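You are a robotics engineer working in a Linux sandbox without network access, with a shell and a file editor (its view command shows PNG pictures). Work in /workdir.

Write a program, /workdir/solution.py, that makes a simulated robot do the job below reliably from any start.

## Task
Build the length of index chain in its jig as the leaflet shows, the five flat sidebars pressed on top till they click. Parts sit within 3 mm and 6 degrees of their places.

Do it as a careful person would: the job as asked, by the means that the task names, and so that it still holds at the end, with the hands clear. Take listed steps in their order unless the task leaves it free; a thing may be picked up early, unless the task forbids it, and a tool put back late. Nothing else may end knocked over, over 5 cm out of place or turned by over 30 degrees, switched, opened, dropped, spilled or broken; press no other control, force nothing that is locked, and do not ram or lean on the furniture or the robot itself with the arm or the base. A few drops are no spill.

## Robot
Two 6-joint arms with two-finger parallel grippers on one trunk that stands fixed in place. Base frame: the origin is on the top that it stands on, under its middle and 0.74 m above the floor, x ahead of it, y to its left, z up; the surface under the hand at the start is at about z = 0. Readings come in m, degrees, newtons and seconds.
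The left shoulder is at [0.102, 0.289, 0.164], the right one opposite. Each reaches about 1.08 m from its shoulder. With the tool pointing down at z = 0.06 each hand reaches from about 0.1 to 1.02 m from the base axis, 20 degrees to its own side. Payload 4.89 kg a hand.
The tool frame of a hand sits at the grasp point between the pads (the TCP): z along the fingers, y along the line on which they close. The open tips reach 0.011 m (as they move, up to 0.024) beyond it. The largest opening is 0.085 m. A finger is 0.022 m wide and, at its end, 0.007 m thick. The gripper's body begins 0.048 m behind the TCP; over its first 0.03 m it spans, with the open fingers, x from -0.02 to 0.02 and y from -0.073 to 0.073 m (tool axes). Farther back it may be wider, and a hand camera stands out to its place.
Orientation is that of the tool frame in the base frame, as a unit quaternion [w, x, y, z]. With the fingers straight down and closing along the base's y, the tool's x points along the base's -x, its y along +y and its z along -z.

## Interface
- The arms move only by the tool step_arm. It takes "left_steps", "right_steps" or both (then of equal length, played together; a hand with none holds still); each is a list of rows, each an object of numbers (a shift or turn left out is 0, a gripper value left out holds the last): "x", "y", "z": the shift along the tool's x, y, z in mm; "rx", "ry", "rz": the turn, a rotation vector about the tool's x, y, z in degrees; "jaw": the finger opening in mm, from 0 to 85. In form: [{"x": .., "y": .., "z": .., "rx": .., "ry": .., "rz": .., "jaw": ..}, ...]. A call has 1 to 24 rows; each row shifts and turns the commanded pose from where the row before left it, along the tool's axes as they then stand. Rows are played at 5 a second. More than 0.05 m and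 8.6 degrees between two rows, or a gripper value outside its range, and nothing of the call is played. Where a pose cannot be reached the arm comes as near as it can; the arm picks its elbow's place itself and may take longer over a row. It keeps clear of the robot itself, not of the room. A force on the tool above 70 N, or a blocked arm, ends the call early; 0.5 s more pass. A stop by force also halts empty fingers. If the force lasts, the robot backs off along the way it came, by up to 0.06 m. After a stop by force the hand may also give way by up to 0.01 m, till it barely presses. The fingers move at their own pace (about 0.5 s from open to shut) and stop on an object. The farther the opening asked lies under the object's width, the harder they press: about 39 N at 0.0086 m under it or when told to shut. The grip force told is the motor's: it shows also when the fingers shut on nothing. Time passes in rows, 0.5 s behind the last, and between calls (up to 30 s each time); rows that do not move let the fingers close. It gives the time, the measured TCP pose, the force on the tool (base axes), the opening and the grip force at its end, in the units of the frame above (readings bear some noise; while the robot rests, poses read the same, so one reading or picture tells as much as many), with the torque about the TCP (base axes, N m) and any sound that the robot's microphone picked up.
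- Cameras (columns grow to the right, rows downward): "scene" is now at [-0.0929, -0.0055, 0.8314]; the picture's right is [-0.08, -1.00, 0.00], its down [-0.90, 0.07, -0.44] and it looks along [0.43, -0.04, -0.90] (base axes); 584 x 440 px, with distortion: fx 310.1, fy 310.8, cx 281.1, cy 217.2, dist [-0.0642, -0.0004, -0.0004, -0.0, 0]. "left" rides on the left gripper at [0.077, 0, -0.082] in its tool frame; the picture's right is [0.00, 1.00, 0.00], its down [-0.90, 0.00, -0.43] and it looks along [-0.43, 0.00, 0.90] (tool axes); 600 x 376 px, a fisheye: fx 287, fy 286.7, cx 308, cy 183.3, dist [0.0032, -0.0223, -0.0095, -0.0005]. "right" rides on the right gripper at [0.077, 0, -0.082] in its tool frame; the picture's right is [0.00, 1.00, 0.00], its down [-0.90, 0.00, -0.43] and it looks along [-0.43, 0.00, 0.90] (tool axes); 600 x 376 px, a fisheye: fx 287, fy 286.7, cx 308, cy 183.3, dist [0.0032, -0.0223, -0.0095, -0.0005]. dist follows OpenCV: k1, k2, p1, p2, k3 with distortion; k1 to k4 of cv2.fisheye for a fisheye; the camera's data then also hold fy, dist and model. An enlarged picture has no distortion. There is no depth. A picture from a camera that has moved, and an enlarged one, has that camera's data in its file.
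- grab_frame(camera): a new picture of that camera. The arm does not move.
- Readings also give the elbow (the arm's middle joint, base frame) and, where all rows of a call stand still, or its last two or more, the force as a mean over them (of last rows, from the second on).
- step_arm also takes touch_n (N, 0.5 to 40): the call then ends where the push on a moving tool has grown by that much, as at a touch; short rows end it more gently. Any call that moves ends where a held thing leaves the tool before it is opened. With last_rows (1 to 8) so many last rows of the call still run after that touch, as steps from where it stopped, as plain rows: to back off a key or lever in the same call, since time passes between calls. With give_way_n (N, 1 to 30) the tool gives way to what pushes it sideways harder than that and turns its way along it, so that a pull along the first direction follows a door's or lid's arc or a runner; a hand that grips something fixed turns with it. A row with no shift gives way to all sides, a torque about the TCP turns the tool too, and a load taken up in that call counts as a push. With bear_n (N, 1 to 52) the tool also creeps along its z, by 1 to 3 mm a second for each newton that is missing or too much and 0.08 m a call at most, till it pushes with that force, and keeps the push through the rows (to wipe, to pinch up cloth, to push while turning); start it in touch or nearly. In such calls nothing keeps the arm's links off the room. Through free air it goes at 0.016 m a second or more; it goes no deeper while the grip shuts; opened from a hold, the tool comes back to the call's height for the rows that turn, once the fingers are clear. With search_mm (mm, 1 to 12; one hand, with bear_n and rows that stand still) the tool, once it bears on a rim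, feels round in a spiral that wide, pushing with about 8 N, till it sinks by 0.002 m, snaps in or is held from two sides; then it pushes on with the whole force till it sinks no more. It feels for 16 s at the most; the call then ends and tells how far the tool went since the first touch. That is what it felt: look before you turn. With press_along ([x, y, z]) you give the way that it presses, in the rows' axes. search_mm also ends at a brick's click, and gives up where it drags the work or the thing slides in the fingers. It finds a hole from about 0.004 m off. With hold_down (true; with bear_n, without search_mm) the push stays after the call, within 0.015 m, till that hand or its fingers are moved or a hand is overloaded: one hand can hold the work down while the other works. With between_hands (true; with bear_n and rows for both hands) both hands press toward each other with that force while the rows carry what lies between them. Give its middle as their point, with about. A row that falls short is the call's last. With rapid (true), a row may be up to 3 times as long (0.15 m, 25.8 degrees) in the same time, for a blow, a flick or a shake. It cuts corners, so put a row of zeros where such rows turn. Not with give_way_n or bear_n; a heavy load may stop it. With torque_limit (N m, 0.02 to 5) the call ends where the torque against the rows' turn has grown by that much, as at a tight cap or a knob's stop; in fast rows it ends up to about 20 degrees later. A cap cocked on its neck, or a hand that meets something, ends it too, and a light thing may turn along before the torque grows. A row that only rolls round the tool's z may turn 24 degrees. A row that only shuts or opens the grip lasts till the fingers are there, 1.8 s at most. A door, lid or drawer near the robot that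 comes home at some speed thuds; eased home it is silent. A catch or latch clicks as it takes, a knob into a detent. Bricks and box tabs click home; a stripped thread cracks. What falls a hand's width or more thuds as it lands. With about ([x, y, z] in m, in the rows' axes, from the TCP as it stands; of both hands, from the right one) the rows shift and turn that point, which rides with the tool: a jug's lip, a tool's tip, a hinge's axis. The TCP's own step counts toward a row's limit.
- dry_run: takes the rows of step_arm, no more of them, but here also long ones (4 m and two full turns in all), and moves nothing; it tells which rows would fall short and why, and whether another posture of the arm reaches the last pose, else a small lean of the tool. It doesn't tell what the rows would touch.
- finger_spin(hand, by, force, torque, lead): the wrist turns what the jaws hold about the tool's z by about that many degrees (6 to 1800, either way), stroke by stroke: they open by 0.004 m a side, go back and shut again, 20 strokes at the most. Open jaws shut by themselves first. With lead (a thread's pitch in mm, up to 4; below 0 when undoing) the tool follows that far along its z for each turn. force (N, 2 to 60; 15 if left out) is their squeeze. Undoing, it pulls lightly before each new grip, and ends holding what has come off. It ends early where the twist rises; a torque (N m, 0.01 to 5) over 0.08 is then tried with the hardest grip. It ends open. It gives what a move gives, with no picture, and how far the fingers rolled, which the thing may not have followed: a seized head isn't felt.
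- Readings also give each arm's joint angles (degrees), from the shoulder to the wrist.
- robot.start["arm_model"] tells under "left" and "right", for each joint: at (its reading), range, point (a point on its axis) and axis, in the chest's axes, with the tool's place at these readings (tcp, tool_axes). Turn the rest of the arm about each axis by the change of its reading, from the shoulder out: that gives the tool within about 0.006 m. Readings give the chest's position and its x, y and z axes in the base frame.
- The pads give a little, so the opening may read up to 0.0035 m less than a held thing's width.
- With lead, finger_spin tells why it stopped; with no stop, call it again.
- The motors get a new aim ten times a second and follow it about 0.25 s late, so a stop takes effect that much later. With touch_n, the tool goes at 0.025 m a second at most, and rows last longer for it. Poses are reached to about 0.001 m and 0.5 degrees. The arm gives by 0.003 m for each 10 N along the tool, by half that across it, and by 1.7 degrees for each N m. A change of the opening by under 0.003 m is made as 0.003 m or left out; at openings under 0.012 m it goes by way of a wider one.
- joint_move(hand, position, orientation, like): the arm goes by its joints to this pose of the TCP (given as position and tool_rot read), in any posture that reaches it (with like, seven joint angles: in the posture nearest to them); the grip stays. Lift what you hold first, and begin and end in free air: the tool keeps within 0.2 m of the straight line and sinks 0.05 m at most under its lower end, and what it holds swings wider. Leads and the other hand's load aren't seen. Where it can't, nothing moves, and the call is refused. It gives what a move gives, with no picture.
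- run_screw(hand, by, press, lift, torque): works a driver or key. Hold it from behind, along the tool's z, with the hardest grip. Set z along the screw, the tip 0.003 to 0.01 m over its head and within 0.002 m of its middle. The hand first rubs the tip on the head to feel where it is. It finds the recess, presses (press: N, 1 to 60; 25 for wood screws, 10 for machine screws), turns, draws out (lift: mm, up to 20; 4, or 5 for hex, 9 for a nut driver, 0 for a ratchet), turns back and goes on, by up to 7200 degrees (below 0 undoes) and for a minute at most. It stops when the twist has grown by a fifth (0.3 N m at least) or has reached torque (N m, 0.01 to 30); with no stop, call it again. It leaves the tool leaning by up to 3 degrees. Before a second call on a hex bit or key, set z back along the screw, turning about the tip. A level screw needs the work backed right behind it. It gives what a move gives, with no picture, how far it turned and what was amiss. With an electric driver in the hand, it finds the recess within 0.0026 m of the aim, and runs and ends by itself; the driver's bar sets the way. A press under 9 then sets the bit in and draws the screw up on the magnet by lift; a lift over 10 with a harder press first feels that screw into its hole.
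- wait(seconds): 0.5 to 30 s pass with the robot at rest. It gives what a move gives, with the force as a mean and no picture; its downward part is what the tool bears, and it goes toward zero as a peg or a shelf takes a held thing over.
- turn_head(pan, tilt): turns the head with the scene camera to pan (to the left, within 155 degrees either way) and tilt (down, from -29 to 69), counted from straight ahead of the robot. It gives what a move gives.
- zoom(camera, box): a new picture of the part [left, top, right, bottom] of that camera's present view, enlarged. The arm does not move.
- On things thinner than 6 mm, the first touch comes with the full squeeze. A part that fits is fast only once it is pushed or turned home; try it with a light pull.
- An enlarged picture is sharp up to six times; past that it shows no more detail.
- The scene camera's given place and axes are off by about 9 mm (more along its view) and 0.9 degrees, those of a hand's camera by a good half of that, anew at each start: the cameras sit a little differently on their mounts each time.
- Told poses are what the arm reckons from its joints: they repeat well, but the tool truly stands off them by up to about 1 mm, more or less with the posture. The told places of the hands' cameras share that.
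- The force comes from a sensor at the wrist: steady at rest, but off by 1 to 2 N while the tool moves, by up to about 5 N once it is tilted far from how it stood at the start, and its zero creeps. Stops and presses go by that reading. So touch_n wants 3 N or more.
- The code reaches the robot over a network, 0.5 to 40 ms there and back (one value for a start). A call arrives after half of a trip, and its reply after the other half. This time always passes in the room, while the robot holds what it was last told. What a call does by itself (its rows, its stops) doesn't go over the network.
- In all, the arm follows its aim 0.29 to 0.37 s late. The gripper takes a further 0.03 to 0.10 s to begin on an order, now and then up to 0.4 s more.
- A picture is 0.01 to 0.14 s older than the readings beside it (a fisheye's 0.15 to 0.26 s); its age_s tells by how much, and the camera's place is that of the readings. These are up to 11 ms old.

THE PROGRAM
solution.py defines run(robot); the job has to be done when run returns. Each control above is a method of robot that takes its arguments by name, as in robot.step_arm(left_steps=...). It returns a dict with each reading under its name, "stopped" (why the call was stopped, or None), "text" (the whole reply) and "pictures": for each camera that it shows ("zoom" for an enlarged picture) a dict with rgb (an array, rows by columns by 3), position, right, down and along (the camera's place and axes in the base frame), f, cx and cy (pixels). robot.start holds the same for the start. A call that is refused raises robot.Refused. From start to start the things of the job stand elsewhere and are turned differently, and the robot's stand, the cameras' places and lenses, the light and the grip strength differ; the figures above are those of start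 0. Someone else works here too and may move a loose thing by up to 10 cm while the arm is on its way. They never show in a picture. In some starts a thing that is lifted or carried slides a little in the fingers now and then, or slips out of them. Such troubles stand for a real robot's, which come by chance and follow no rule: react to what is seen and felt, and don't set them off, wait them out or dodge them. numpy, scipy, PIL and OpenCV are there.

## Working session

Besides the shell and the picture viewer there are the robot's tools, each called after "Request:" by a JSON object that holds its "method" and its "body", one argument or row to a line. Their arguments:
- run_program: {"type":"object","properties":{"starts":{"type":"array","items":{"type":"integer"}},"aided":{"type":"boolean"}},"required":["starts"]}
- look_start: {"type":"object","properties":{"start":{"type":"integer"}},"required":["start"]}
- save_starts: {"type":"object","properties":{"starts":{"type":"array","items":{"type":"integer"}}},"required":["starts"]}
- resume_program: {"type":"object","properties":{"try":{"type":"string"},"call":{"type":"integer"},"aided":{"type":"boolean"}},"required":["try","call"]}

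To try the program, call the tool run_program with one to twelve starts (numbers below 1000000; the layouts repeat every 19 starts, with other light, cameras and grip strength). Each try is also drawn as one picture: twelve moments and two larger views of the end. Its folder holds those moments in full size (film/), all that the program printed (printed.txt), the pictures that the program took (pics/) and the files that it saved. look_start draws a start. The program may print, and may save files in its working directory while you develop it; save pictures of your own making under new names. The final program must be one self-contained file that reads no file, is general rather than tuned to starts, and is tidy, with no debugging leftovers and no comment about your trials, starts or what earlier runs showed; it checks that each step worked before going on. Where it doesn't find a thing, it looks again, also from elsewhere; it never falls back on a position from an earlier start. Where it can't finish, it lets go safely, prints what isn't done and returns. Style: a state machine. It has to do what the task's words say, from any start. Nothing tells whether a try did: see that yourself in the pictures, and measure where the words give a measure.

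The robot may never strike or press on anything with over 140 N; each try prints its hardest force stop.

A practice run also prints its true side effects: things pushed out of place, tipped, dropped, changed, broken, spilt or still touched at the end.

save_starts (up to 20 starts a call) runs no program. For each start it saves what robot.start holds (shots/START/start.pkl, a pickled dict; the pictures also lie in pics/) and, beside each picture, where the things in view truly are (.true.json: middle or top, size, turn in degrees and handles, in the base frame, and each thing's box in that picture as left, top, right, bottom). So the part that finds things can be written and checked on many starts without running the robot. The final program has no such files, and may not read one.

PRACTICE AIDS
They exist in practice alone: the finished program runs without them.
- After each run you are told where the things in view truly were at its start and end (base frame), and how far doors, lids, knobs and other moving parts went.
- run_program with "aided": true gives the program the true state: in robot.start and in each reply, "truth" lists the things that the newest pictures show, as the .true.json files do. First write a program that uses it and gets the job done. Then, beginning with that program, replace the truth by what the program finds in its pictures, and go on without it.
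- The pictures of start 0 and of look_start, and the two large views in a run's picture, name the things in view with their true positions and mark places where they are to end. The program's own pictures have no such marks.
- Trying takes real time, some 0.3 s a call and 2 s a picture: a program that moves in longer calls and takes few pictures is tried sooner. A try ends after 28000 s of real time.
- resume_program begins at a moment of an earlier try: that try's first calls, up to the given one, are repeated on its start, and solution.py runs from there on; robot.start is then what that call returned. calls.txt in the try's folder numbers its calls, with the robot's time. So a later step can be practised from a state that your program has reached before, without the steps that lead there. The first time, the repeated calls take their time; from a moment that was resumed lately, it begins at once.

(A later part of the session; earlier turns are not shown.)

```bash
cd /workdir && cat src/c_arm.py src/d_find.py
```

```text
# ---------------------------------------------------------------- arms

class Setback(Exception):
    """A step did not work out; the state machine decides how to go on."""


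def tip_reach(opening):
    """How far the finger tips stand beyond the tool's grasp point."""
    return 24.2 - 13.2 * ((opening - 12) / 73) ** 2


def hand_shape(opening):
    """Balls (x, y, z, radius) that cover the hand and its camera, in the frame of its pose."""
    finger = [(x, 4, z, 4) for x in (-7, 0, 7) for z in (4, 12, 20, 28)]
    finger += [(x, out, z, radius) for x in (-6, 6) for out, z, radius in ((7, 38, 8), (16, 52, 15))]
    fingers = [(x, side * (opening / 2 + out), z - tip_reach(opening), radius)
               for x, out, z, radius in finger for side in (-1, 1)]
    body = [(0, y, 63, 22) for y in (-50, -25, 0, 25, 50)] + [(0, 0, z, 46) for z in (100, 140, 185)]
    return np.array(fingers + body + [(-82, 0, 93, 32), (-50, 0, 110, 28)], float)


def rows_through(poses):
    """The step_arm rows that lead from the first pose through the others."""
    rows = []
    for here, there in zip(poses, poses[1:]):
        axes = tool_axes(here)
        shift = axes.T @ (there[:3] - here[:3])
        turn = Rotation.from_matrix(axes.T @ tool_axes(there)).as_rotvec(degrees=True)
        rows.append(dict(zip(("x", "y", "z", "rx", "ry", "rz"), map(float, (*shift, *turn)))))
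    return rows


class Link:
    """The robot, with its latest readings and the sounds heard so far."""

    def __init__(self, robot):
        self.robot = robot
        self.readings = dict(robot.start)
        self.sounds = []

    def call(self, control, **arguments):
        try:
            reply = getattr(self.robot, control)(**arguments)
        except self.robot.Refused as refusal:
            raise Setback(f"{control} was refused: {refusal}") from refusal
        self.readings.update(reply)
        if reply.get("heard"):
            self.sounds.append(str(reply["heard"]))
        return reply

    def clicked(self):
        return any("snap" in sound or "click" in sound for sound in self.sounds)

    def picture(self, camera):
        return self.call("grab_frame", camera=camera)["pictures"][camera]

    def enlarge(self, camera, wide, points):
        """An enlarged picture of the points, given the camera's present whole view."""
        pixels = wide.project(np.asarray(points))
        low = np.clip(pixels.min(0), 0, wide.size - 61)
        high = np.clip(pixels.max(0), low + 60, wide.size - 1)
        return self.call("zoom", camera=camera, box=[int(v) for v in (*low, *high)])["pictures"]["zoom"]


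class Arm:
    HAND, WRIST, OFFSET = 242.0, 100.0, 134.0       # the last links, from the grasp point back
    GIVE = 0.4                                      # mm for each N along the fingers

    def __init__(self, link, name):
        self.link, self.name = link, name
        self.side = 1 if name == "right" else -1
        start = link.robot.start
        self.base = (np.array(start["arm_model"][name]["point"][0]) + start["chest position"]) * 1000
        self.aim = self.pose()
        self.wake = self.aim    # where the hand was a second before it was last stopped
        self.wide = View(start["pictures"][name], np.zeros(6))
        self.mount = np.append(self.wide.told.T @ (self.wide.place - self.aim[:3]), np.zeros(3))
        self.camera_turn = tool_axes(self.aim).T @ self.wide.told
        self.parked = False
        self.jig = None         # the jig's pose as this arm measures it

    def reading(self, what):
        return self.link.readings[f"{self.name}_{what}"]

    def pose(self):
        axes = Rotation.from_quat(np.roll(self.reading("tool_rot"), -1)).as_matrix() * [-1, 1, -1]
        return pose_of(np.array(self.reading("position")) * 1000, axes)

    def opening(self):
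        return self.reading("opening") * 1000

    def holds(self, kind):
        return max(kind.width - 6, 1) < self.opening() < kind.width + 6

    def frame(self, pose):
        """The wrist's middle and the bearing of the arm's plane."""
        wrist = placed(pose, (0, 0, self.HAND))
        out = wrist[:2] - self.base[:2]
        return wrist, heading(out) - self.side * np.degrees(np.arcsin(min(self.OFFSET / np.linalg.norm(out), 1)))

    def twist(self, pose):
        """The angle of the last joint."""
        return wrap(self.side * (self.frame(pose)[1] - pose[3]))

    def may_reach(self, pose):
        return 200 < gap(self.frame(pose)[0], self.base) < 930 and abs(self.twist(pose)) < 168

    def at_ease(self, pose):
        """Whether the arm is neither too folded nor too stretched there to press."""
        return 270 < gap(pose, self.base) < 880

    def balls(self, pose, shape):
        """The hand's shape at the pose, with the wrist's links added."""
        wrist, bearing = self.frame(pose)
        across = np.append(unit(bearing + 90), 0)
        along = np.cross(across, turned(*pose[3:])[:, 2])
        knuckle = wrist - self.WRIST * along / np.linalg.norm(along)
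        links = [wrist] + [knuckle - self.side * step * across for step in (0, 65, 130)]
        return np.vstack([np.column_stack([placed(pose, shape[:, :3]), shape[:, 3]]),
                          np.column_stack([links, np.full(4, 62)])])

    def around(self, radius, bearing, z, twist=0.0):
        """A pose at a bearing from the arm's base, counted toward the other arm."""
        pose = at(self.base[:2] + radius * unit(self.side * bearing), z)
        pose[3] = self.frame(pose)[1] - self.side * twist
        return pose

    def path(self, start, goal, curved=False):
        """Poses one row apart, straight or curving round the base, within the last joint's range."""
        ends = np.array([start, goal])
        ends[:, 3] = self.twist(start), self.twist(goal)
        if curved:
            ends[:, :2] = [(gap(pose, self.base), wrap(heading(pose[:2] - self.base[:2]) + 30 * self.side))
                           for pose in (start, goal)]

        def between(share):
            pose = ends[0] + share * (ends[1] - ends[0])
            if curved:
                pose[:2] = self.base[:2] + pose[0] * unit(pose[1] - 30 * self.side)
            twist = pose[3]
            pose[3] = self.frame(at(pose, 0))[1] - self.side * twist
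            for _ in range(6 if np.abs(pose[4:]).max() > 0.2 else 0):
                pose[3] = self.frame(pose)[1] - self.side * twist
            return pose

        shares = np.linspace(0, 1, 17)
        change = np.diff([start, *map(between, shares[1:-1]), goal], axis=0)
        effort = np.maximum(np.linalg.norm(change[:, :3], axis=1) / 42,
                            np.linalg.norm(wrap(change[:, 3:]), axis=1) / 7)
        done = np.append(0, np.cumsum(effort + 1e-9))
        shares = np.interp(np.linspace(0, done[-1], int(done[-1]) + 2), done, shares)
        return [between(share) for share in shares[1:-1]] + [np.array(goal)]

    def hindrance(self, poses):
        """What of the robot itself keeps the arm from going through these poses, if anything."""
        stride = -(-(len(poses) - 2) // 22) or 1
        rows = rows_through([self.aim] + poses[:-2][::-1][::stride][::-1] + poses[-2:])
        text = self.link.call("dry_run", **{f"{self.name}_steps": rows})["text"]
        return text if "short" in text else ""

    def step(self, rows, **options):
        return self.link.call("step_arm", **{f"{self.name}_steps": rows}, **options)["stopped"]

    def play(self, poses, jaw=None, settle=0, **options):
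        """Go through the poses. True if the touch asked for in the options ended the move."""
        poses = [self.aim] + list(poses)
        poses += [poses[-1]] * settle
        for first in range(0, len(poses) - 1, 24):
            stretch = poses[first:first + 25]
            rows = rows_through(stretch)
            if jaw is not None:
                rows[0]["jaw"] = float(jaw)
            stopped = self.step(rows, **options)
            self.aim, pose = np.array(stretch[-1]), self.pose()
            if stopped and "as was asked" in stopped:
                line = stretch[-1] - stretch[0]
                self.aim = stretch[0] + line * ((pose - stretch[0])[:3] @ line[:3]) / (line[:3] @ line[:3])
                return True
            slack = 1 + np.linalg.norm(pose[:3] - poses[0][:3]) / 200
            if stopped or gap(pose, self.aim) + abs(pose[2] - self.aim[2]) > 5 * slack \
                    or np.abs(wrap(pose - self.aim)[3:]).max() > 2 * slack:
                reached = np.linalg.norm((stretch - pose)[:, :3], axis=1).argmin()
                self.aim, self.wake = pose, stretch[max(reached - 5, 0)]
                raise Setback(stopped or f"the {self.name} arm fell short")
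        return False

    def follow(self, poses, jaw=None):
        """Go through free air and come to rest."""
        self.play(poses, jaw, settle=2)
        error = self.pose() - self.aim
        self.aim = self.pose() - np.append(np.clip(0.7 * error[:3], -0.7, 0.7), 0.85 * wrap(error[3:]))

    def go(self, goal, jaw=None):
        self.follow(self.path(self.aim, goal), jaw)

    def back_off(self, z=LOW):
        if z > self.aim[2] + 3:
            self.go(backed(self.aim, z))

    def home_in(self, goal, tolerance):
        """Bring the measured place to the goal; the joints move in small jumps."""
        self.go(goal)
        for _ in range(4):
            error = self.pose()[:2] - goal[:2]
            if np.linalg.norm(error) < tolerance:
                break
            self.play([self.aim - at(0.7 * error, 0)], settle=1)

    def feel(self, shift, force, slow):
        """Shift the hand, the last `slow` mm in short rows. True if a touch ended it."""
        length = np.linalg.norm(shift)
        knee = max(length - slow, 0)
        marks = np.concatenate([np.linspace(a, b, int((b - a) / step) + 2)[1:]
                                for a, b, step in ((0, knee, 5.0), (knee, length, 1.6)) if b > a])
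        return self.play([self.aim + np.pad(shift, (0, 3)) * mark / length for mark in marks], touch_n=force)

    def bear(self, force, rows=({},) * 8, **options):
        """Push straight down with the force, then take the load off. Gives the pose under load."""
        self.step(list(rows), bear_n=force, press_along=[float(v) for v in -tool_axes(self.aim)[2]], **options)
        loaded = self.pose()
        unloading = max(self.reading("ft_force")[2], 0) * self.GIVE + 0.5
        self.step(rows_through([loaded, loaded + at((0, 0), unloading)]) + [{}, {}])
        self.aim = at(self.pose(), self.pose()[2], *self.aim[3:])
        return loaded

    def set_jaw(self, opening):
        self.play([self.aim], opening)

    def open_to(self, opening):
        if abs(self.opening() - opening) > 2:
            self.set_jaw(opening)

    def look(self, points=None):
        """A picture from the hand's camera, enlarged to the points if any are given."""
        pose = self.pose()
        if points is None:
            picture = self.link.picture(self.name)
        else:
            self.wide.told, self.wide.anchor = tool_axes(pose) @ self.camera_turn, pose[:3]
            self.wide.remount(self.mount)
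            picture = self.link.enlarge(self.name, self.wide, points)
        return View(picture, self.mount, pose[:3])


def box(pose, half_x, half_y, height):
    return placed(pose, list(itertools.product((-half_x, 0, half_x), (-half_y, 0, half_y), (0, height))))


def box_round(kind, pose, margin):
    return box(pose, kind.half + kind.radius + margin, kind.radius + margin, kind.height)


# ---------------------------------------------------------------- finding things
# A tint is log(red / green) and log(blue / green), less those of the table top.

GREEN, ORANGE, GOLD = (-0.16, -0.31), (0.75, -0.85), (0.33, -0.86)
RED, YELLOW = (1.65, 0.15), (0.4, -1.95)
TABLE, GREY, WOOD = (0.0, 0.0), (0.18, -0.07), (0.42, -0.47)


class Plan:
    """A view redrawn as seen from straight above, for a square at height z."""

    def __init__(self, view, middle, half, z, step):
        self.view, self.step = view, step
        ticks = np.arange(-half, half, step)
        x, y = np.meshgrid(middle[0] + ticks, middle[1] + ticks)
        self.points = np.dstack([x, y, np.full_like(x, z)])
        pixels = view.project(self.points)
        self.seen = view.shows(pixels, 1)
        self.logs = np.log(cv2.GaussianBlur(view.sample(pixels), (0, 0), 0.7) + 6)
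        lit = self.logs[self.seen & (self.logs.mean(2) > 3.7)]
        blueness = lit[:, 2] - lit[:, 0]
        self.table = np.median(lit[blueness >= np.median(blueness)], 0) if len(lit) else np.zeros(3)
        self.shade = (self.logs - self.table).mean(2)

    def tinted(self, tint, tolerance):
        logs = self.logs - self.table
        return self.seen & (np.linalg.norm(logs[..., ::2] - logs[..., 1:2] - tint, axis=2) < tolerance)

    def coloured_like(self, kind):
        if kind is ROLLER:
            return self.tinted(ORANGE, 0.42)
        return self.tinted(GREY, 0.14) & ((self.shade < -0.3) == (kind in DARK))

    def values(self, layer, pose, xs, ys):
        """What a layer of the plan holds at a grid of points in the frame of the pose."""
        points = placed(pose, list(itertools.product(xs, ys, [0])))[:, :2] - self.points[0, 0, :2]
        column, row = np.clip(np.round(points / self.step).astype(int), 0, len(layer) - 1).T
        return layer[row, column]

    def patches(self, mask, bridge):
        """The points of each connected patch, largest first, with gaps of up to bridge closed."""
        kernel = np.ones((int(bridge / self.step) | 1,) * 2, np.uint8)
        mask = cv2.morphologyEx(mask.astype(np.uint8), cv2.MORPH_OPEN, np.ones((2, 2), np.uint8))
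        count, labels, stats, _ = cv2.connectedComponentsWithStats(cv2.morphologyEx(mask, cv2.MORPH_CLOSE, kernel))
        order = sorted(range(1, count), key=lambda label: -stats[label, cv2.CC_STAT_AREA])
        return [self.points[labels == label] for label in order[:30]]

    def matches(self, outline, yaws, least):
        """The poses at which a flat outline runs along clear edges, best first."""
        gx, gy = (cv2.Sobel(self.logs, -1, *order) / 8 for order in ((1, 0), (0, 1)))
        doubled = ((gx + 1j * gy) ** 2).mean(2)
        doubled *= binary_erosion(self.seen, iterations=3) / (np.abs(doubled) + 0.02 ** 2)
        spectrum = fft.fft2(doubled.astype(np.complex64))
        scores = []
        for yaw in yaws:
            shape = moved(at((0, 0), 0, yaw), outline)
            pattern = np.zeros(doubled.shape, np.complex64)
            column, row = np.round(shape[:, :2] / self.step).astype(int).T
            np.add.at(pattern, (row, column), -(shape[:, 3] + 1j * shape[:, 4]) ** 2 / len(shape))
            scores.append(fft.ifft2(spectrum * fft.fft2(pattern).conj()).real)
        best, way = np.max(scores, 0), np.argmax(scores, 0)
        peaks = np.argwhere((best > least) & (best == maximum_filter(best, int(24 / self.step))))
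        return [(best[row, column], at(self.points[row, column], self.points[0, 0, 2], yaws[way[row, column]]))
                for row, column in sorted(peaks, key=lambda peak: -best[tuple(peak)])]


def bounds(points):
    """The pose and the half sizes of the smallest rectangle round the points, long side first."""
    middle, size, angle = cv2.minAreaRect(points[:, :2].astype(np.float32))
    return at(middle, 0, angle + 90 * (size[1] > size[0])), np.array(sorted(size, reverse=True)) / 2


def find_jig(view):
    """The rough pose of the green jig, told end from end by the gilt link in it, or None."""
    plan = Plan(view, (350, 0), 560, NEST, 2.5)
    for patch in plan.patches(plan.tinted(GREEN, 0.14) | plan.tinted(GOLD, 0.3), 10):
        pose, halves = bounds(patch)
        if 170 < halves[0] < 225 and 34 < halves[1] < 60:
            gold = local(pose, plan.points[plan.tinted(GOLD, 0.3)])
            gold = gold[(np.abs(gold[:, :2]) < halves - 8).all(1)]
            if len(gold) > 100:
                pose[3] = wrap(pose[3] + 180 * (np.median(gold[:, 0]) > 0))
                return compose(pose, at((0, 7), 0))
    return None


def find_leaflet(view):
    """The pose of the middle of the leaflet's foot, with x pointing behind it."""
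    poses = grid(at((560, 0), 0), (160, 330, 0, 32, 0, 0), (6, 8, 1, 2, 1, 1))
    rough = poses[view.scores(LEAFLET, poses, 2.0).argmax()]
    return adjust(rough, (6, 6, 0.1, 2, 0.1, 0.1), lambda pose: [(view, moved(pose, LEAFLET))], (3, 2.5))


def find_bins(view):
    plan = Plan(view, (500, 0), 800, 0, 4)
    patches = plan.patches(plan.tinted(RED, 0.7) | plan.tinted(YELLOW, 0.6), 12)
    return [bounds(patch) for patch in patches if len(patch) * plan.step ** 2 > 8000]


def find_parts(view, middle, half, wanted):
    """The (score, kind, pose) of what looks like a loose part; the wanted kinds settle doubts."""
    found = []
    across, beside, ends = range(-10, 11, 4), (-25, -21, 21, 25), (-40, -36, -32, -28, -24, 24, 28, 32, 36, 40)
    for floor in (0.0, RAIL):
        plan = Plan(view, middle, half, floor + PLATE, 1.5)
        grey, wood, brass = plan.tinted(GREY, 0.14), plan.tinted(WOOD, 0.22), plan.tinted(GOLD, 0.45)
        table = plan.tinted(TABLE, 0.12)
        for score, pose in plan.matches(stadium(0, 0, RIM), np.arange(0, 180, 5.0), 0.58):
            on_rails = plan.values(wood, pose, range(-30, 31, 4), beside).mean() > 0.3
            on_table = not on_rails and plan.values(table, pose, range(-30, 31, 4), beside).mean() > 0.3
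            if plan.values(grey, pose, across, across).mean() < 0.55 or not (on_rails if floor else on_table):
                continue
            dark = np.median(plan.values(plan.shade, pose, across, across)) < -0.3
            kind = OUTER if dark else INNER
            if not on_rails and BUSHED in wanted and plan.values(brass, pose, ends, across).mean() > 0.12:
                kind = BUSHED
            elif not on_rails and dark and PIN_LINK in wanted:
                kind = PIN_LINK
            found.append((score, kind, raised(pose, floor)))
    orange = plan.coloured_like(ROLLER)
    for score, pose in plan.matches(arc(0, 0, 0, ROLLER.width / 2, 72), [0.0], 0.6):
        if plan.values(orange, pose, (-12, -9, 9, 12), (-12, -9, 9, 12)).mean() > 0.5:
            found.append((score, ROLLER, raised(pose, 0.0)))
    return found


def find_traces(view, middle, half, kind):
    """The places over the table top that show a part-sized patch of the kind's colour."""
    plan = Plan(view, middle, half, 15.0, 1.5)
    table = plan.patches(plan.tinted(TABLE, 0.1), 5)
    if not table:
        return []
    border = cv2.convexHull(table[0][:, :2].astype(np.float32))
    spots = [bounds(patch)[0] for patch in plan.patches(plan.coloured_like(kind), 3)
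             if 200 < len(patch) * plan.step ** 2 < 6000]
    return [spot for spot in spots if cv2.pointPolygonTest(border, tuple(spot[:2]), True) > 10]


def stray_guesses(views, spot, lie):
    """The rough poses near the spot at which both the colours and the edges speak for a part that lies so."""
    facing = heading(spot[:3] - np.mean([view.place for view in views], 0))
    yaws = np.arange(0, 360 if lie.upright else 180, 6) if lie.half else [facing]
    pitches = (0,) if lie.upright else (-16, 0, 16)
    poses = []
    for z in range(0, 25 if lie.upright else 49, 8):
        plans = [Plan(view, spot, 150, z + lie.rim[:, 2].max(), 3.0) for view in views]
        likely = np.all([binary_dilation(plan.coloured_like(lie.upright or lie), iterations=2 if lie.half else 4)
                         for plan in plans], 0)
        near = gap(plans[0].points, spot) < 95
        for yaw in yaws:
            end = np.round(0.7 * lie.half * unit(yaw) / plans[0].step).astype(int)
            points = plans[0].points[near & likely & np.roll(likely, end, (1, 0)) & np.roll(likely, -end, (1, 0))]
            poses += [np.pad(points[:, :2], ((0, 0), (0, 4))) + at((0, 0), z, yaw, pitch) for pitch in pitches]
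    poses = np.vstack(poses)
    if not len(poses):
        return poses
    poses = poses[np.argsort(-sum(view.scores(lie.outline[::2], poses, 5.0) for view in views))[:3000]]
    alike = np.abs(wrap(poses[:, None, 3] - poses[:, 3], 360 if lie.upright else 180)) < 15
    return poses[(alike & (gap(poses[:, None], poses) < 8)).argmax(1) == np.arange(len(poses))][:6]


def find_strays(views, spot, kind):
    """The (support, kind, pose) of what may be a part that has dropped near the spot, however it lies."""
    found = []
    for lie in (kind, TOPPLED[kind]):
        for guess, tilt in itertools.product(stray_guesses(views, spot, lie), (0, 1)):
            free = np.array([1, 1, 1, lie.half > 0, tilt, tilt])
            pose = guess * (1, 1, 1, 1, tilt, 0)
            poses = grid(pose, free * (6, 6, 8, 6, 16, 30), (2, 2, 4, 3, 8, 10))
            pose = best_of([lie.sight(view, pose) for view in views], poses, 3.5)
            pose = locate([lie.sight(view, pose) for view in views], pose, free * (2, 2, 3, 2, 3, 6))[0]
            support = np.mean([locate([lie.sight(view, pose)], pose, (1, 1, 0, 0, 0, 0))[1] for view in views])
            found.append((support - 0.05 * tilt, lie, pose))
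    return sorted(found, key=lambda sighting: -sighting[0])


def calibrate(views, rough, mount, looseness, jig, leeway):
    """Fit a camera's mount, and the jig's pose within the leeway, to pictures of the empty jig."""
    marks, targets = [], []
    for view in views:
        poses = grid(rough, (20, 20, 16, 2, 0, 0), (2, 2, 4, 1, 1, 1))
        seen = best_of([(view, np.vstack([JIG_MARKS, JIG_RIM]))], poses, 2.5)
        seen = adjust(seen, (3, 3, 5, 1, 0.5, 0.5), lambda pose: [(view, moved(pose, JIG_MARKS))], (4, 2.5))
        pixels = view.project(moved(seen, JIG_MARKS)[:, :3])
        marks.append(JIG_MARKS[view.shows(pixels, 8)])
        targets.append(pixels[view.shows(pixels, 8)])
    if min(map(len, marks)) < 30:
        return mount, jig, 0.0

    def sightings(numbers):
        for view in views:
            view.remount(numbers[:6])
        return [(view, moved(at(numbers[6:], 0, numbers[8]), outline)) for view, outline in zip(views, marks)]

    def errors(scaled):
        misses = [(view.project(outline[:, :3]) - target).ravel()
                  for (view, outline), target in zip(sightings(start + scaled * spread), targets)]
        return np.concatenate(misses + [2 * scaled])

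    start = np.append(mount, jig[[0, 1, 3]])
    spread = np.array([looseness] * 3 + [looseness / 10] * 3 + [leeway, leeway, leeway / 7])
    numbers = adjust(start + spread * least_squares(errors, np.zeros(9)).x, spread, sightings, (3, 2.5))
    support = np.mean([view.support(outline) for view, outline in sightings(numbers)])
    return numbers[:6], at(numbers[6:], 0, numbers[8]), support
```

```bash
cd /workdir && cat src/e_bench.py
```

```text
# ---------------------------------------------------------------- what stands on the bench

@dataclass(eq=False)
class Solid:
    """An upright box, grown in plan by a radius."""
    pose: np.ndarray
    halves: tuple
    height: float
    radius: float = 0.0

    def distance(self, points):
        points = local(self.pose, points)
        aside = np.linalg.norm(np.maximum(np.abs(points[..., :2]) - self.halves, 0), axis=-1) - self.radius
        return np.hypot(np.maximum(aside, 0), np.maximum(points[..., 2] - self.height, 0))


@dataclass(eq=False)
class Part:
    kind: Kind
    pose: np.ndarray
    score: float = 1.0
    strayed: bool = False   # it may lie aslant, or on top of something
    failures: int = 0

    def solids(self):
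        kind = self.kind
        if kind is ROLLER or kind.flat or kind.upright:
            return [Solid(self.pose, (kind.half, 0), kind.height, PIN if kind.upright else kind.radius)]
        studs = [Solid(compose(self.pose, at((x, 0), 0)), (0, 0), kind.height, 8.5) for x in (-HALF, HALF)]
        return [Solid(self.pose, (HALF, 0), PLATE, RIM)] + studs

    def balls(self, pose):
        """Balls that cover the part at a pose, none reaching below it."""
        radius = self.kind.radius
        middles = placed(pose, [(share * self.kind.half, 0, radius) for share in (-1, -0.5, 0, 0.5, 1)])
        return np.column_stack([middles, np.full(len(middles), radius)])

    def overlaps(self, other):
        spines = [part.balls(part.pose) for part in (self, other)]
        return gap(spines[0][:, None], spines[1]).min() < self.kind.radius + other.kind.radius - 3

    def coincides(self, other):
        """Whether this may be just another reading of the other part, or of one of its edges."""
        plates = [part.kind.half == HALF for part in (self, other)]
        alike = not any(plates) or (all(plates) and abs(wrap(self.pose[3] - other.pose[3], 180)) < 12)
        if self.kind.upright and self.kind.upright.flat:
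            return alike and self.overlaps(other)
        return alike and gap(self.pose, other.pose) < 10 and abs(self.pose[2] - other.pose[2]) < 12


class Bench:
    """What is known to stand on the bench."""

    def __init__(self, arms):
        self.columns = {arm: Solid(at(arm.base, 0), (0, 0), 232, 68) for arm in arms}
        self.jig, self.posts, self.furniture, self.rests = [], [], [], []
        self.built, self.loose = [], []
        self.blanks = []        # places where a close look showed no missing part

    def set_jig(self, pose):
        self.jig = [Solid(compose(pose, at((0, -7), 0)), (185, 42), NEST + PLATE), Solid(pose, (205, 10), NEST + PLATE)]
        self.posts = [Solid(compose(pose, at(JOINTS[joint], 0)), (0, 0), POST, 5) for joint in (0, 5)]
        self.built = [Part(PIN_LINK, compose(pose, at((-PITCH, 0), NEST)))]

    def set_furniture(self, view):
        """Find the leaflet, which leans back on its easel, and the bins."""
        leaflet = compose(find_leaflet(view), compose(at((0, 0), 0, 0, 30), at((100, 0), 0)))
        self.furniture = [Solid(leaflet, (102, 214), 308)]
        self.furniture += [Solid(pose, halves + 12, 80) for pose, halves in find_bins(view)]

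    def is_open(self, spot, eye):
        """Whether a loose part could lie there, in sight of the eye."""
        ray = np.linspace(at(spot, 0)[:3], eye, 30)
        solids = self.furniture + list(self.columns.values())
        return gap(spot, MAST) > 65 and all(solid.distance(ray).min() > 3 for solid in solids)

    def note(self, sightings, eye):
        """Take in what a view showed; it replaces what was known of those places."""
        fresh = []
        for score, kind, pose in sorted(sightings, key=lambda sighting: -sighting[0]):
            part = Part(kind, pose, score)
            taken = fresh + [other for other in self.loose if other.strayed]
            if (self.is_open(pose, eye) and all(solid.distance(at(pose, 0)[:3]) > 3 for solid in self.jig)
                    and not any(part.overlaps(other) for other in taken)
                    and (score > 0.8 or all(gap(pose, blank) > 25 for blank in self.blanks))):
                fresh.append(part)
        for part in fresh:
            known = [other for other in self.loose if part.overlaps(other)]
            same = [other for other in known if gap(other.pose, part.pose) < 20 and other.kind.half == part.kind.half]
            if same:
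                z, yaw = same[0].pose[2:4]
                same[0].pose = at(part.pose, z, yaw + wrap(part.pose[3] - yaw, 180))
                same[0].score = max(same[0].score, part.score)
            elif part.score > 0.7 or not known:
                self.loose = [other for other in self.loose if other not in known] + [part]
            if part.pose[2] == RAIL:
                self.rests = [rest for rest in self.rests if gap(rest.pose, part.pose) > 30]
                self.rests.append(Solid(raised(part.pose, 0), (44, 30), RAIL))

    def clearance(self, arm, balls, target=None):
        """The room between an arm's balls (the last two axes) and all but the target and what it lies on."""
        solids = self.posts + self.furniture + [column for other, column in self.columns.items() if other is not arm]
        solids += [solid for part in self.built + self.loose if part is not target for solid in part.solids()]
        if target is None or target.pose[2] < 4:
            solids += self.jig + self.rests
        middles, radii = balls[..., :3], balls[..., 3]
        above_table = np.where(radii > 20, middles[..., 2], np.inf)
        return (np.min([solid.distance(middles) for solid in solids] + [above_table], 0) - radii).min(-1)

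    def route(self, arm, shape, goal, then=None):
        """Poses that bring the hand to the goal, and let it go on to `then`; None if there are none."""
        start = arm.aim
        at_start, at_goal = self.clearance(arm, np.array([arm.balls(pose, shape) for pose in (start, goal)]))
        margin = min(10, at_start, max(at_goal, 2)) - 2
        hub = arm.around(480, 40, MIDDLE, arm.twist(goal))
        detours = [[]] + [[backed(start, max(z, start[2])), backed(goal, max(z, goal[2]))] for z in (160, MIDDLE)]
        detours += [[hub], [backed(start, max(160, start[2])), hub, backed(goal, max(160, goal[2]))],
                    [raised(start, HIGH), raised(goal, HIGH)]]
        for stops, curved in itertools.product(detours, (False, True)):
            stops = [start, *stops, goal]
            poses = [pose for here, there in zip(stops, stops[1:])
                     for pose in arm.path(here, there, curved and gap(here, there) > 150)]
            halfway = [np.append((here + there)[:3] / 2, there[3:]) for here, there in zip(poses, poses[1:])]
            if self.clearance(arm, np.array([arm.balls(pose, shape) for pose in poses + halfway])).min() < margin:
                continue
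            hindrance = arm.hindrance(poses + ([] if then is None else [then]))
            if not hindrance:
                return poses
            if "no clear posture" in hindrance:
                break
        return None
```

```bash
cd /workdir && sed -n 1,330p src/f_job.py
```

```text
# ---------------------------------------------------------------- the job

@dataclass(eq=False)
class Slot:
    """A place in the chain: the joints that a part goes on, and the height at which it seats."""
    kind: Kind
    joints: tuple
    seat: float

    def pose(self, jig, turn=0):
        return compose(jig, at(JOINTS[list(self.joints)].mean(0), self.seat, turn))

    def stud(self, joint):
        """The outline and the height of the top over which the part goes at a joint."""
        if 0 < joint < 5:
            return PIN_TOP, NEST + PIN
        return (PIN_TOP, POST) if self.kind is BUSHED else (BUSH_TOP, NEST + PLATE + BUSH)


def leaflet_steps():
    inner_links, outer_links = ((0, 1), (4, 5), (2, 3)), ((1, 2), (3, 4))
    return ([Slot(PIN_LINK, outer_links[1], NEST)]
            + [Slot(BUSHED, joints, NEST + PLATE) for joints in inner_links]
            + [Slot(ROLLER, (joint,), NEST + 2 * PLATE) for joint in range(6)]
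            + [Slot(INNER, joints, NEST + BUSH) for joints in inner_links]
            + [Slot(OUTER, joints, NEST + BUSH + PLATE) for joints in outer_links])


@dataclass(eq=False)
class Grip:
    """A way to take a part: the hand's turn from it, its lean, and its shift along it."""
    part: Part
    turn: float
    pitch: float = 0.0
    shift: float = 0.0
    drag: bool = False      # the shut fingers bear on top of the part, to slide it into the open

    @property
    def jaw(self):
        return 0 if self.drag else 2 * self.part.kind.radius + 12

    @property
    def handy(self):
        """Whether the part can go straight into the chain from this grip."""
        level = np.abs(self.part.pose[4:]).max() < 5 and not self.part.kind.upright
        return level and abs(self.pitch) <= 15 and not self.shift

    @property
    def corner(self):
        """How far the lean drops a corner of the finger tips."""
        return 11 * abs(np.sin(np.radians(self.pitch)))

    @property
    def yaw(self):
        return self.turn + (self.part.pose[3] if self.part.kind.half else 0)

    def foot(self):
        """The point of the part's underside between the fingers, at the height of its lower edge."""
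        kind, pose = self.part.kind, self.part.pose
        edges = placed(pose, [(self.shift * unit(self.turn)[0], y * kind.width / 2, 0) for y in (-1, 1)])
        return at(edges.mean(0), edges[:, 2].min(), self.yaw, self.pitch)

    def pose(self):
        kind, pose = self.part.kind, self.part.pose
        if self.drag:
            top = placed(pose, (0, 0, PLATE if kind.half else kind.height))
            return at(top, top[2] + tip_reach(12), self.yaw)
        tips = raised(self.foot(), max(self.foot()[2] + kind.hold, 1 + self.corner))
        return compose(tips, at((0, 0), tip_reach(self.jaw)))

    def above(self, rise=77):
        return backed(self.pose(), self.pose()[2] + rise)


# The (lean, shift, drag) of grips, from the plain one to those for parts in awkward places.
GRIP_STYLES = ([(0, 0, False)],
               [(pitch, 0, False) for pitch in (8, -8, 15, -15)],
               [(0, 0, True)],
               list(itertools.product((0, 15, -15, 25, -25, 35, -35, 45, -45), (22, -22, 0), [False])))
# Where to look for a missing part; None stands for the scene camera.
LOOKOUTS = (None, *map(np.array, itertools.product((40, 420, -100), (0, 260, -260, 600, -600)))) * 2
PRESSES = (30, 42, 52)
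PATIENCE = 300              # how many states may pass without a part going into the chain


class State(Enum):
    SURVEY = auto()         # park the arms, find the jig
    CALIBRATE = auto()      # measure the cameras against the jig, find the parts
    CHOOSE = auto()         # take the next step, pick a part and go above it
    SEARCH = auto()         # look again, from elsewhere
    TRACE = auto()          # look closely where a part went missing
    INSPECT = auto()        # measure the part where it lies
    DRAG = auto()           # slide the part to where the fingers have room
    GRASP = auto()
    CARRY = auto()
    SET_DOWN = auto()       # put the part on the bench, to take it afresh
    AIM = auto()            # measure the part in the fingers and the studs that it goes on
    INSERT = auto()
    VERIFY = auto()
    PRESS = auto()
    RECOVER = auto()
    RETIRE = auto()         # let go, take the hands away
    END = auto()


class Job:
    def __init__(self, robot):
        self.link = Link(robot)
        self.arms = [Arm(self.link, name) for name in ("right", "left")]
        self.bench = Bench(self.arms)
        self.todo = leaflet_steps()
        self.jig_sighting = self.scene_mount = None
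        self.lookouts = list(LOOKOUTS)
        self.clues = []         # places where a missing part may be
        self.grip = self.slot = None
        self.held = None        # the held part's pose in the frame of the hand
        self.target = None      # the pose at which it is to seat
        self.attempts = 0       # at seating the held part
        self.patience = PATIENCE

    def run(self):
        state = State.SURVEY
        while state is not State.END:
            self.patience -= 1
            state = state if self.patience > 0 else State.RETIRE
            try:
                state = getattr(self, state.name.lower())()
            except (Setback, ValueError) as setback:
                print(f"{state.name}: {setback}")
                self.patience -= 4
                state = State.END if state is State.RETIRE else State.RECOVER
        for slot in self.todo:
            print(f"Not done: the {slot.kind.name} on joints {slot.joints}")
        if not self.todo:
            print("The chain is built.")

    # ------------------------------------------------------------ the step in hand

    @property
    def wanted(self):
        return self.todo[0].kind

    def open_slots(self, arm=None):
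        """The empty places for the wanted kind; of them, those that the arm can work at."""
        return [slot for slot in self.todo
                if slot.kind is self.wanted and (arm is None or arm.at_ease(slot.pose(arm.jig)))]

    def candidates(self):
        return [part for part in self.bench.loose if self.wanted in (part.kind, part.kind.upright)]

    def missing(self):
        return sum(part.score > 0.7 for part in self.candidates()) < len(self.open_slots())

    def start_over(self, *clues):
        """Begin the search for missing parts anew, at the clues."""
        self.lookouts, self.clues, self.bench.blanks = list(LOOKOUTS), list(clues), []

    def tick_off(self):
        self.todo.remove(self.slot)
        self.bench.built.append(Part(self.slot.kind, self.target))
        self.patience = PATIENCE
        self.start_over()
        return State.CHOOSE

    # ------------------------------------------------------------ getting about

    def shape(self, arm):
        shape = hand_shape(arm.opening())
        if self.held is not None and arm is self.arm:
            shape = np.vstack([shape, self.grip.part.balls(self.held)])
        return shape

    def travel(self, arm, goal, then=None):
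        """Go to the goal, if there is a clear way."""
        poses = self.bench.route(arm, self.shape(arm), goal, then) if arm.may_reach(goal) else None
        if poses:
            arm.follow(poses)
        return bool(poses)

    def park(self, arm):
        """Swing an arm up and behind, out of the other arm's way and the scene camera's view."""
        if not arm.parked and self.travel(arm, arm.around(420, 0, HIGH + 40)):
            arm.follow(arm.path(arm.aim, arm.around(500, -152, 600), curved=True))
            arm.parked = True
        return arm.parked

    def park_all(self):
        for arm in self.arms * 2:
            self.park(arm)

    def use(self, arm):
        for other in self.arms:
            if other is not arm and not self.park(other):
                raise Setback(f"the {other.name} arm finds no way to its parking place")
        self.arm = arm
        if arm.parked:
            arm.parked = False
            arm.follow(arm.path(arm.aim, arm.around(420, 0, HIGH + 40), curved=True))

    def fit_arms(self):
        """The arms whose cameras are measured, the one in use first."""
        return sorted((arm for arm in self.arms if arm.jig is not None), key=lambda arm: arm is not self.arm)

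    # ------------------------------------------------------------ looking

    def note(self, view, middle, half):
        """Take in the loose parts that a view shows."""
        self.bench.note(find_parts(view, middle, half, {slot.kind for slot in self.todo}), view.place)

    def note_clues(self, view, middle, half):
        """Take in the patches of the wanted colour that no known part accounts for, if a part is missing."""
        bench = self.bench
        for spot in find_traces(view, middle, half, self.wanted) if self.missing() else ():
            known = [part.pose for part in bench.built + bench.loose] + self.clues + bench.blanks
            if bench.is_open(spot, view.place) and gap(known, spot).min() > 28:
                self.clues.append(spot)
        self.clues.sort(key=lambda clue: gap(clue, bench.blanks[0] if bench.blanks else bench.built[0].pose))

    def scan_bench(self):
        """Find everything afresh with the scene camera. Gives each view with the square that it covers."""
        self.park_all()
        wide = View(self.link.picture("scene"), self.scene_mount)
        self.bench.set_furniture(wide)
        self.bench.loose = [Part(part.kind, part.pose, strayed=True) for part in self.bench.loose if part.strayed]
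        tiles = []
        for middle in itertools.product((100, 480), (480, 20, -440)):
            picture = self.link.enlarge("scene", wide, box(at(middle, 0), 250, 290, 0))
            tiles.append((View(picture, self.scene_mount), middle, 288))
            self.note(*tiles[-1])
        return tiles

    def look_over(self, spot):
        """Bring a hand's camera to bear on a spot. False if neither gets there."""
        for (back, z), arm in itertools.product(((0, MIDDLE + 30), (150, HIGH)), self.fit_arms()):
            poses = [at(spot[:2] - back * unit(yaw), z, yaw) for yaw in range(0, 360, 45)]
            for pose in sorted(filter(arm.may_reach, poses), key=lambda pose: abs(arm.twist(pose))):
                self.use(arm)
                if self.travel(arm, pose):
                    arm.open_to(85)
                    return True
        return False

    def calibrate_hand(self, arm, jig):
        self.use(arm)
        arm.open_to(85)
        if not any(self.travel(arm, at(jig, MIDDLE + 30, yaw)) for yaw in (0, 45, -45, 90, -90)):
            return
        seen = find_jig(arm.look())
        jig = jig if seen is None else seen
        views = []
        for x, turn in ((-35, 0), (110, 0), (60, 90), (-20, 180), (60, 270)):
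            if len(views) < 4 and self.travel(arm, compose(jig, at((x, 0), 115, turn))):
                views.append(arm.look(box(compose(jig, at((x - 25 * unit(turn)[0], 0), 0)), 90, 45, 20)))
        if len(views) >= 3:
            mount, jig, support = calibrate(views, jig, arm.mount, 6, jig, 20)
            if support > 0.7:
                arm.mount, arm.jig = mount, jig

    def measure_loose(self, part):
        """Find the part's exact pose, and its kind. False if it isn't there."""
        guess = part.pose if part.kind.half else compose(part.pose, at((0, 0), 0, self.arm.aim[3] - part.pose[3]))
        view = self.arm.look(box_round(part.kind, guess, 25 if part.kind.upright else 14))
        for kind in (part.kind, *(() if part.strayed else LOOKALIKES[part.kind])):
            sight = kind.sight(view, guess) if part.strayed else (view, kind.outline)
            pose, support = locate([sight], guess, (9, 9, 0.7 + part.strayed, 6 * (kind.half > 0), 0, 0))
            if support > 0.4 if part.strayed else min(support, view.support(moved(pose, kind.marks))) > 0.5:
                part.kind, part.pose, part.score = kind, pose, 1.0
                return True
        return False

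    def measure_held(self, points=()):
        """Find the part in the fingers, in a picture that also shows the points."""
        arm, kind = self.arm, self.grip.part.kind
        view = arm.look([*box_round(kind, compose(arm.pose(), self.held), 10), *points])
        sight = kind.sight(view.within(arm.pose()), self.held)
        for spans in ((6, 0.5, 3, 0.5, 6, 0.5), (22, 0.5, 12, 0.5, 24, 0.5)):
            held, support = locate([sight], self.held, spans)
            if support > 0.5:
                self.held = held
                return view
        return None

    def check_seat(self, tolerance):
        """Make sure that the part lies square in its place, at most so far above its seat."""
        kind = self.slot.kind
        view = self.arm.look(box_round(kind, self.target, 14))
        outline = kind.rim if kind is BUSHED else kind.outline      # the pins hide the bushes
        pose, support = locate([(view, outline)], self.target + at((0, 0), 1), (3, 3, 4.5, 2 * (kind.half > 0), 3, 1))
        error = compose(inverse(self.target), pose)
        if support < 0.5:
            self.start_over(self.target)
            raise Setback(f"the {kind.name} is not to be seen in its seat")
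        if error[2] > tolerance or gap(error, (0, 0)) > 3 or np.abs(error[3:]).max() > 4:
            self.bench.loose.append(Part(kind, pose, strayed=True))
            raise Setback(f"the {kind.name} is not home in its seat")

    # ------------------------------------------------------------ gripping

    def room(self, arm, grip, shifts=np.zeros(3)):
        """The room that the hand has in a grip, or would have with the part so shifted."""
        balls = np.vstack([arm.balls(grip.above(rise), hand_shape(grip.jaw)) for rise in (0, 15, 40)])
        return self.bench.clearance(arm, balls + np.insert(shifts, 3, 0, -1)[..., None, :], grip.part)

    def grips(self, arm, part, styles):
        """The grips in these styles that the arm has room for, each with its cost."""
        turns = range(0, 360, 180 if part.kind.half else 20)
        cramped = part.failures >= 2 or all(self.room(arm, Grip(part, turn)) < 2 for turn in turns)
        for (pitch, shift, drag), turn in itertools.product(styles, turns):
            grip = Grip(part, turn, pitch, shift, drag)
            if (shift and part.kind.half < HALF) or (drag and not cramped) or (part.failures == 2 and not drag):
                continue
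            room = self.room(arm, grip) if arm.may_reach(grip.pose()) else -1
            if room > 0:
                strain = abs(pitch) + abs(shift) / 4 + abs(arm.twist(grip.pose())) / 30 + gap(part.pose, arm.aim) / 200
                yield strain - min(room, 10) + 30 * (1 - part.score + part.failures - part.strayed), grip

    def hand_for(self, pose):
        """The pose of the hand that puts the held part at a pose."""
        return compose(pose, inverse(self.held))

    def let_go(self):
        self.arm.set_jaw(self.grip.part.kind.width + 12)
        self.held = None
        self.arm.back_off()

    # ------------------------------------------------------------ states
```

```bash
cd /workdir && sed -n '331,$p' src/f_job.py
```

```text
    def survey(self):
        for arm in self.arms:
            if not self.bench.furniture:
                arm.back_off(HIGH)
        self.park_all()
        for pan, tilt in ((0, 66), (-15, 58), (15, 58)):
            self.link.call("turn_head", pan=pan, tilt=tilt)
            wide = View(self.link.picture("scene"), np.zeros(6))
            jig = find_jig(wide)
            if jig is not None:
                self.bench.set_jig(jig)
                self.bench.set_furniture(wide)
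                self.jig_sighting = View(self.link.enlarge("scene", wide, box(jig, 230, 90, 0)), np.zeros(6)), jig
                return State.CALIBRATE
        raise Setback("the jig is not in sight")

    def calibrate(self):
        view, rough = self.jig_sighting
        for arm in self.arms * 2:
            if arm.jig is None:
                self.calibrate_hand(arm, rough)
        if not self.fit_arms():
            raise Setback("neither hand could measure the jig")
        jig = self.fit_arms()[0].jig
        self.bench.set_jig(jig)
        self.scene_mount = calibrate([view], rough, np.zeros(6), 9, jig, 0.01)[0]
        self.scan_bench()
        return State.CHOOSE

    def choose(self):
        if not self.todo:
            return State.RETIRE
        if self.clues:
            return State.TRACE
        parts = [part for part in self.candidates() if part.failures < 6]
        arms = sorted(self.fit_arms(), key=lambda arm: not self.open_slots(arm))
        for styles, arm in itertools.product(GRIP_STYLES, arms):
            options = [option for part in parts for option in self.grips(arm, part, styles)]
            for _, grip in sorted(options, key=lambda option: option[0]):
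                self.use(arm)
                arm.open_to(max(grip.jaw, 42))
                if self.travel(arm, grip.above(), grip.pose()):
                    self.grip = grip
                    return State.INSPECT
        for part in parts:
            part.failures += 3
        return State.SEARCH

    def search(self):
        if not self.lookouts:
            print(f"No {self.wanted.name} is to be found within reach")
            return State.RETIRE
        spot = self.lookouts.pop(0)
        if spot is None:
            for tile in self.scan_bench():
                self.note_clues(*tile)
        elif self.look_over(spot):
            view = self.arm.look()
            self.note(view, spot, 288)
            if self.wanted is ROLLER:       # the other parts are as grey as the fingers in the picture
                self.note_clues(view, spot, 288)
        return State.CHOOSE

    def trace(self):
        spot, bench = self.clues.pop(0), self.bench
        strays = []
        if self.look_over(spot):
            arm, first, area = self.arm, self.arm.aim, box(at(spot, 0), 110, 110, 30)
            wide, views = arm.look(), [arm.look(area)]
            if any(self.travel(arm, compose(first, at(shift, 0))) for shift in ((0, 120), (0, -120), (-120, 0))):
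                views.append(arm.look(area))
            strays = [Part(kind, pose, strayed=True) for support, kind, pose in find_strays(views, spot, self.wanted)
                      if support > 0.55]
            strays = [part for part in strays if not any(map(part.coincides, bench.built + bench.loose))]
            bench.loose += strays[:1]
            self.note(wide, spot, 288)
        if not strays:
            bench.blanks.append(spot)
        if not self.missing():
            self.clues = []
            return State.CHOOSE
        return State.SEARCH if len(self.lookouts) == len(LOOKOUTS) and not self.clues else State.CHOOSE

    def inspect(self):
        arm, grip, part = self.arm, self.grip, self.grip.part
        planned = part.pose
        self.note(arm.look(), part.pose, 192)
        if part not in self.bench.loose or gap(part.pose, planned) > 25:
            return State.CHOOSE
        if not self.measure_loose(part):
            self.bench.loose.remove(part)
            self.clues.append(part.pose)
            raise Setback(f"the {part.kind.name} is not where it was seen")
        if part not in self.candidates() or self.room(arm, grip) < -1:
            return State.CHOOSE
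        if arm.hindrance(arm.path(arm.aim, grip.above(45)) + [grip.pose()]):
            part.failures += 1
            return State.CHOOSE
        return State.DRAG if grip.drag else State.GRASP

    def drag(self):
        arm, grip, part = self.arm, self.grip, self.grip.part
        part.failures += 1
        shifts = np.array([(*(length * unit(angle)), 0)
                           for length in (12, 20, 30, 45, 65, 90) for angle in range(0, 360, 15)])
        room = np.max([self.room(arm, Grip(part, turn), shifts) for turn in (0, 180)], 0)
        swept = np.pad(shifts, ((0, 0), (0, 1)))[:, None] * np.linspace(0, 1, 7)[:, None, None, None]
        passing = self.bench.clearance(arm, part.balls(part.pose) + swept, part)
        snag = np.minimum(passing[0], 5) - passing.min(0)
        costs = np.linalg.norm(shifts, axis=1) / 10 - np.minimum(room, 12) + 5 * np.maximum(snag, 0)
        arm.set_jaw(0)
        arm.home_in(grip.above(45), 0.6)
        ends = (grip.pose() + np.pad(shift, (0, 3)) for shift in shifts[np.argsort(costs)[:12]])
        end = next((end for end in ends if not arm.hindrance([grip.pose(), end])), None)
        if end is None:
            raise Setback(f"there is no way to slide the {part.kind.name} clear")
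        if not arm.feel(np.array([0, 0, -50.0]), 4, slow=14):
            raise Setback(f"the fingers did not meet the {part.kind.name}")
        start = arm.aim
        shift = at(end - grip.pose(), 0)
        way = [start + share * shift for share in np.linspace(0, 1, int(gap(shift, (0, 0)) / 4.5) + 2)]
        arm.bear(7, [{}, {}] + rows_through(way))
        part.pose = part.pose + at(arm.aim - start, 0)
        arm.go(grip.above())
        return State.CHOOSE

    def grasp(self):
        arm, grip, part = self.arm, self.grip, self.grip.part
        kind, goal = part.kind, grip.pose()
        part.failures += 1
        arm.home_in(grip.above(45), 0.6)
        beyond = 5 if part.pose[2] + kind.hold < 0 else 0       # down to the table, to get all of a plate's edge
        if arm.feel((grip.above(-beyond) - backed(goal, arm.aim[2]))[:3], 4, slow=10):
            tips = placed(arm.pose(), (0, 0, -tip_reach(grip.jaw)))[2] - grip.corner
            if tips > grip.foot()[2] + kind.hold + 6:
                raise Setback(f"a finger came down on something beside the {kind.name}")
            arm.play([arm.aim + at((0, 0), 1.4)])
        arm.set_jaw(0)
        if not arm.holds(kind):
            raise Setback(f"the fingers shut to {arm.opening():.0f} mm, not on the {kind.name}")
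        along, _, down = local(arm.pose(), part.pose[:3])
        up = turned(*arm.pose()[3:]).T @ turned(*part.pose[3:])[:, 2]
        turn = at((0, 0), 0, grip.turn if kind.upright else 0)
        self.held = compose(at((along, 0), down, 0, heading((up[2], up[0]))), turn)
        self.attempts = 0
        self.bench.loose.remove(part)
        arm.go(grip.above())
        return State.CARRY if grip.handy else State.SET_DOWN

    def carry(self):
        arm = self.arm
        for slot in self.open_slots(arm):
            seats = sorted((slot.pose(arm.jig, turn) for turn in (0, 180)), key=lambda seat: abs(arm.twist(seat)))
            for seat, side in itertools.product(seats, (52, -52)):
                offset = side * unit(arm.jig[3] + 90) + slot.kind.half * unit(seat[3])
                beside = at(seat[:2] + offset, NEST + PIN + 20, seat[3])
                if self.travel(arm, self.hand_for(beside), self.hand_for(seat)):
                    self.slot, self.target = slot, seat
                    return State.AIM
        return State.SET_DOWN

    def set_down(self):
        """Where both arms can reach. A part that has fallen over is let go aslant, so that it drops upright."""
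        arm, part = self.arm, self.grip.part
        fallen = part.kind.upright is not None
        measured = not fallen and self.measure_held()
        spots = [at(spot, 0, yaw) for spot in itertools.product(range(160, 560, 40), range(-320, 321, 40))
                 for yaw in range(0, 360, 45) if all(other.at_ease(spot) for other in self.arms)]
        room = self.bench.clearance(arm, np.array([part.balls(spot) for spot in spots]))
        costs = [gap(spot, arm.jig) + 2 * abs(arm.twist(spot)) - 30 * min(free, 35 + 25 * fallen)
                 for spot, free in zip(spots, room)]
        for index in np.argsort(costs)[:60]:
            spot = spots[index] + at((0, 0), 0, 0, 0, 45 * fallen)
            goal = self.hand_for(spot)
            if (room[index] > 15 and self.bench.clearance(arm, arm.balls(goal, self.shape(arm))) > 5
                    and self.travel(arm, raised(goal, goal[2] + 70), goal)):
                break
        else:
            raise Setback(f"there is no room to set the {part.kind.name} down")
        arm.feel(np.array([0, 0, -78.0]), 4, slow=22)
        if fallen:
            arm.go(raised(arm.aim, arm.aim[2] + 6))
        self.let_go()
        if measured:
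            self.bench.loose.append(Part(part.kind, spot))
        else:
            self.start_over(spot)
        return State.CHOOSE

    def aim(self):
        arm, slot = self.arm, self.slot
        studs = box_round(slot.kind, raised(self.target, POST), 0) if slot.kind is not PIN_LINK else ()
        view = self.measure_held(studs)
        if view is None or abs(self.held[4]) > 20 or abs(self.held[0]) > 14:
            print(f"AIM: the {slot.kind.name} does not sit right in the fingers")
            return State.SET_DOWN
        if slot.kind is not PIN_LINK:
            studs = []
            for joint in slot.joints:
                outline, top = slot.stud(joint)
                guess = compose(arm.jig, at(JOINTS[joint], top))
                pose, support = locate([(view, outline)], guess, (3, 3, 0, 0, 0, 0))
                studs.append(pose[:2] if support > 0.6 else guess[:2])
            yaw = self.target[3] + (wrap(heading(studs[1] - studs[0]) - self.target[3], 180) if slot.kind.half else 0)
            self.target = at(np.mean(studs, 0), slot.seat, yaw)
        return State.INSERT

    def insert(self):
        arm, slot = self.arm, self.slot
        self.attempts += 1
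        self.link.sounds.clear()
        entry = NEST + PLATE if slot.kind is PIN_LINK else max(slot.stud(joint)[1] for joint in slot.joints)
        arm.go(self.hand_for(raised(self.target, NEST + PIN + 12)))
        arm.home_in(self.hand_for(raised(self.target, entry + 3.5)), 0.3)
        arm.feel(np.array([0, 0, slot.seat - 2 - entry - 3.5]), 7, slow=entry)
        short = compose(arm.pose(), self.held)[2] - slot.seat
        if short > 3:
            short = compose(arm.bear(12, search_mm=3), self.held)[2] - slot.seat
        if short > 3:
            raise Setback(f"the {slot.kind.name} stopped {short:.0f} mm above its seat")
        self.let_go()
        return State.VERIFY

    def verify(self):
        if not self.link.clicked():
            self.check_seat(3.0)
        return State.PRESS if self.slot.kind.flat else self.tick_off()

    def press(self):
        arm = self.arm
        arm.set_jaw(0)
        arm.go(raised(self.target, self.slot.seat + PLATE + tip_reach(12) + 10))
        arm.feel(np.array([0, 0, -13.0]), 5, slow=8)
        for force in PRESSES:
            if not self.link.clicked():
                arm.bear(force)
        arm.go(raised(arm.aim, LOW), self.grip.jaw)
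        if not self.link.clicked():
            self.check_seat(1.0)
        return self.tick_off()

    def recover(self):
        arm = self.arm
        if self.scene_mount is None:
            return State.SURVEY
        if self.held is not None and arm.holds(self.grip.part.kind):
            arm.go(raised(arm.aim, max(arm.aim[2], LOW)))
            return State.CARRY if self.grip.handy and self.attempts < 3 else State.SET_DOWN
        lost = None if self.held is None else compose(arm.wake, self.held)
        self.held = None
        if arm.reading("grasp_force") > 5 and arm.opening() > 1:
            arm.set_jaw(min(arm.opening() + 12, 85))
        arm.back_off()
        if lost is not None and self.attempts and gap(lost, self.target) < 3:       # it may have dropped into its seat
            arm.open_to(self.grip.jaw)
            return State.VERIFY
        if lost is not None:
            self.start_over(lost)
        return State.CHOOSE

    def retire(self):
        arm = self.arm
        if self.held is not None:
            try:
                self.set_down()
            except Setback:
                arm.feel(np.array([0, 0, -arm.aim[2]]), 4, slow=0)
                self.let_go()
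        arm.back_off()
        if not arm.parked:
            self.travel(arm, arm.around(420, 0, HIGH))
        return State.END


def run(robot):
    Job(robot).run()
```

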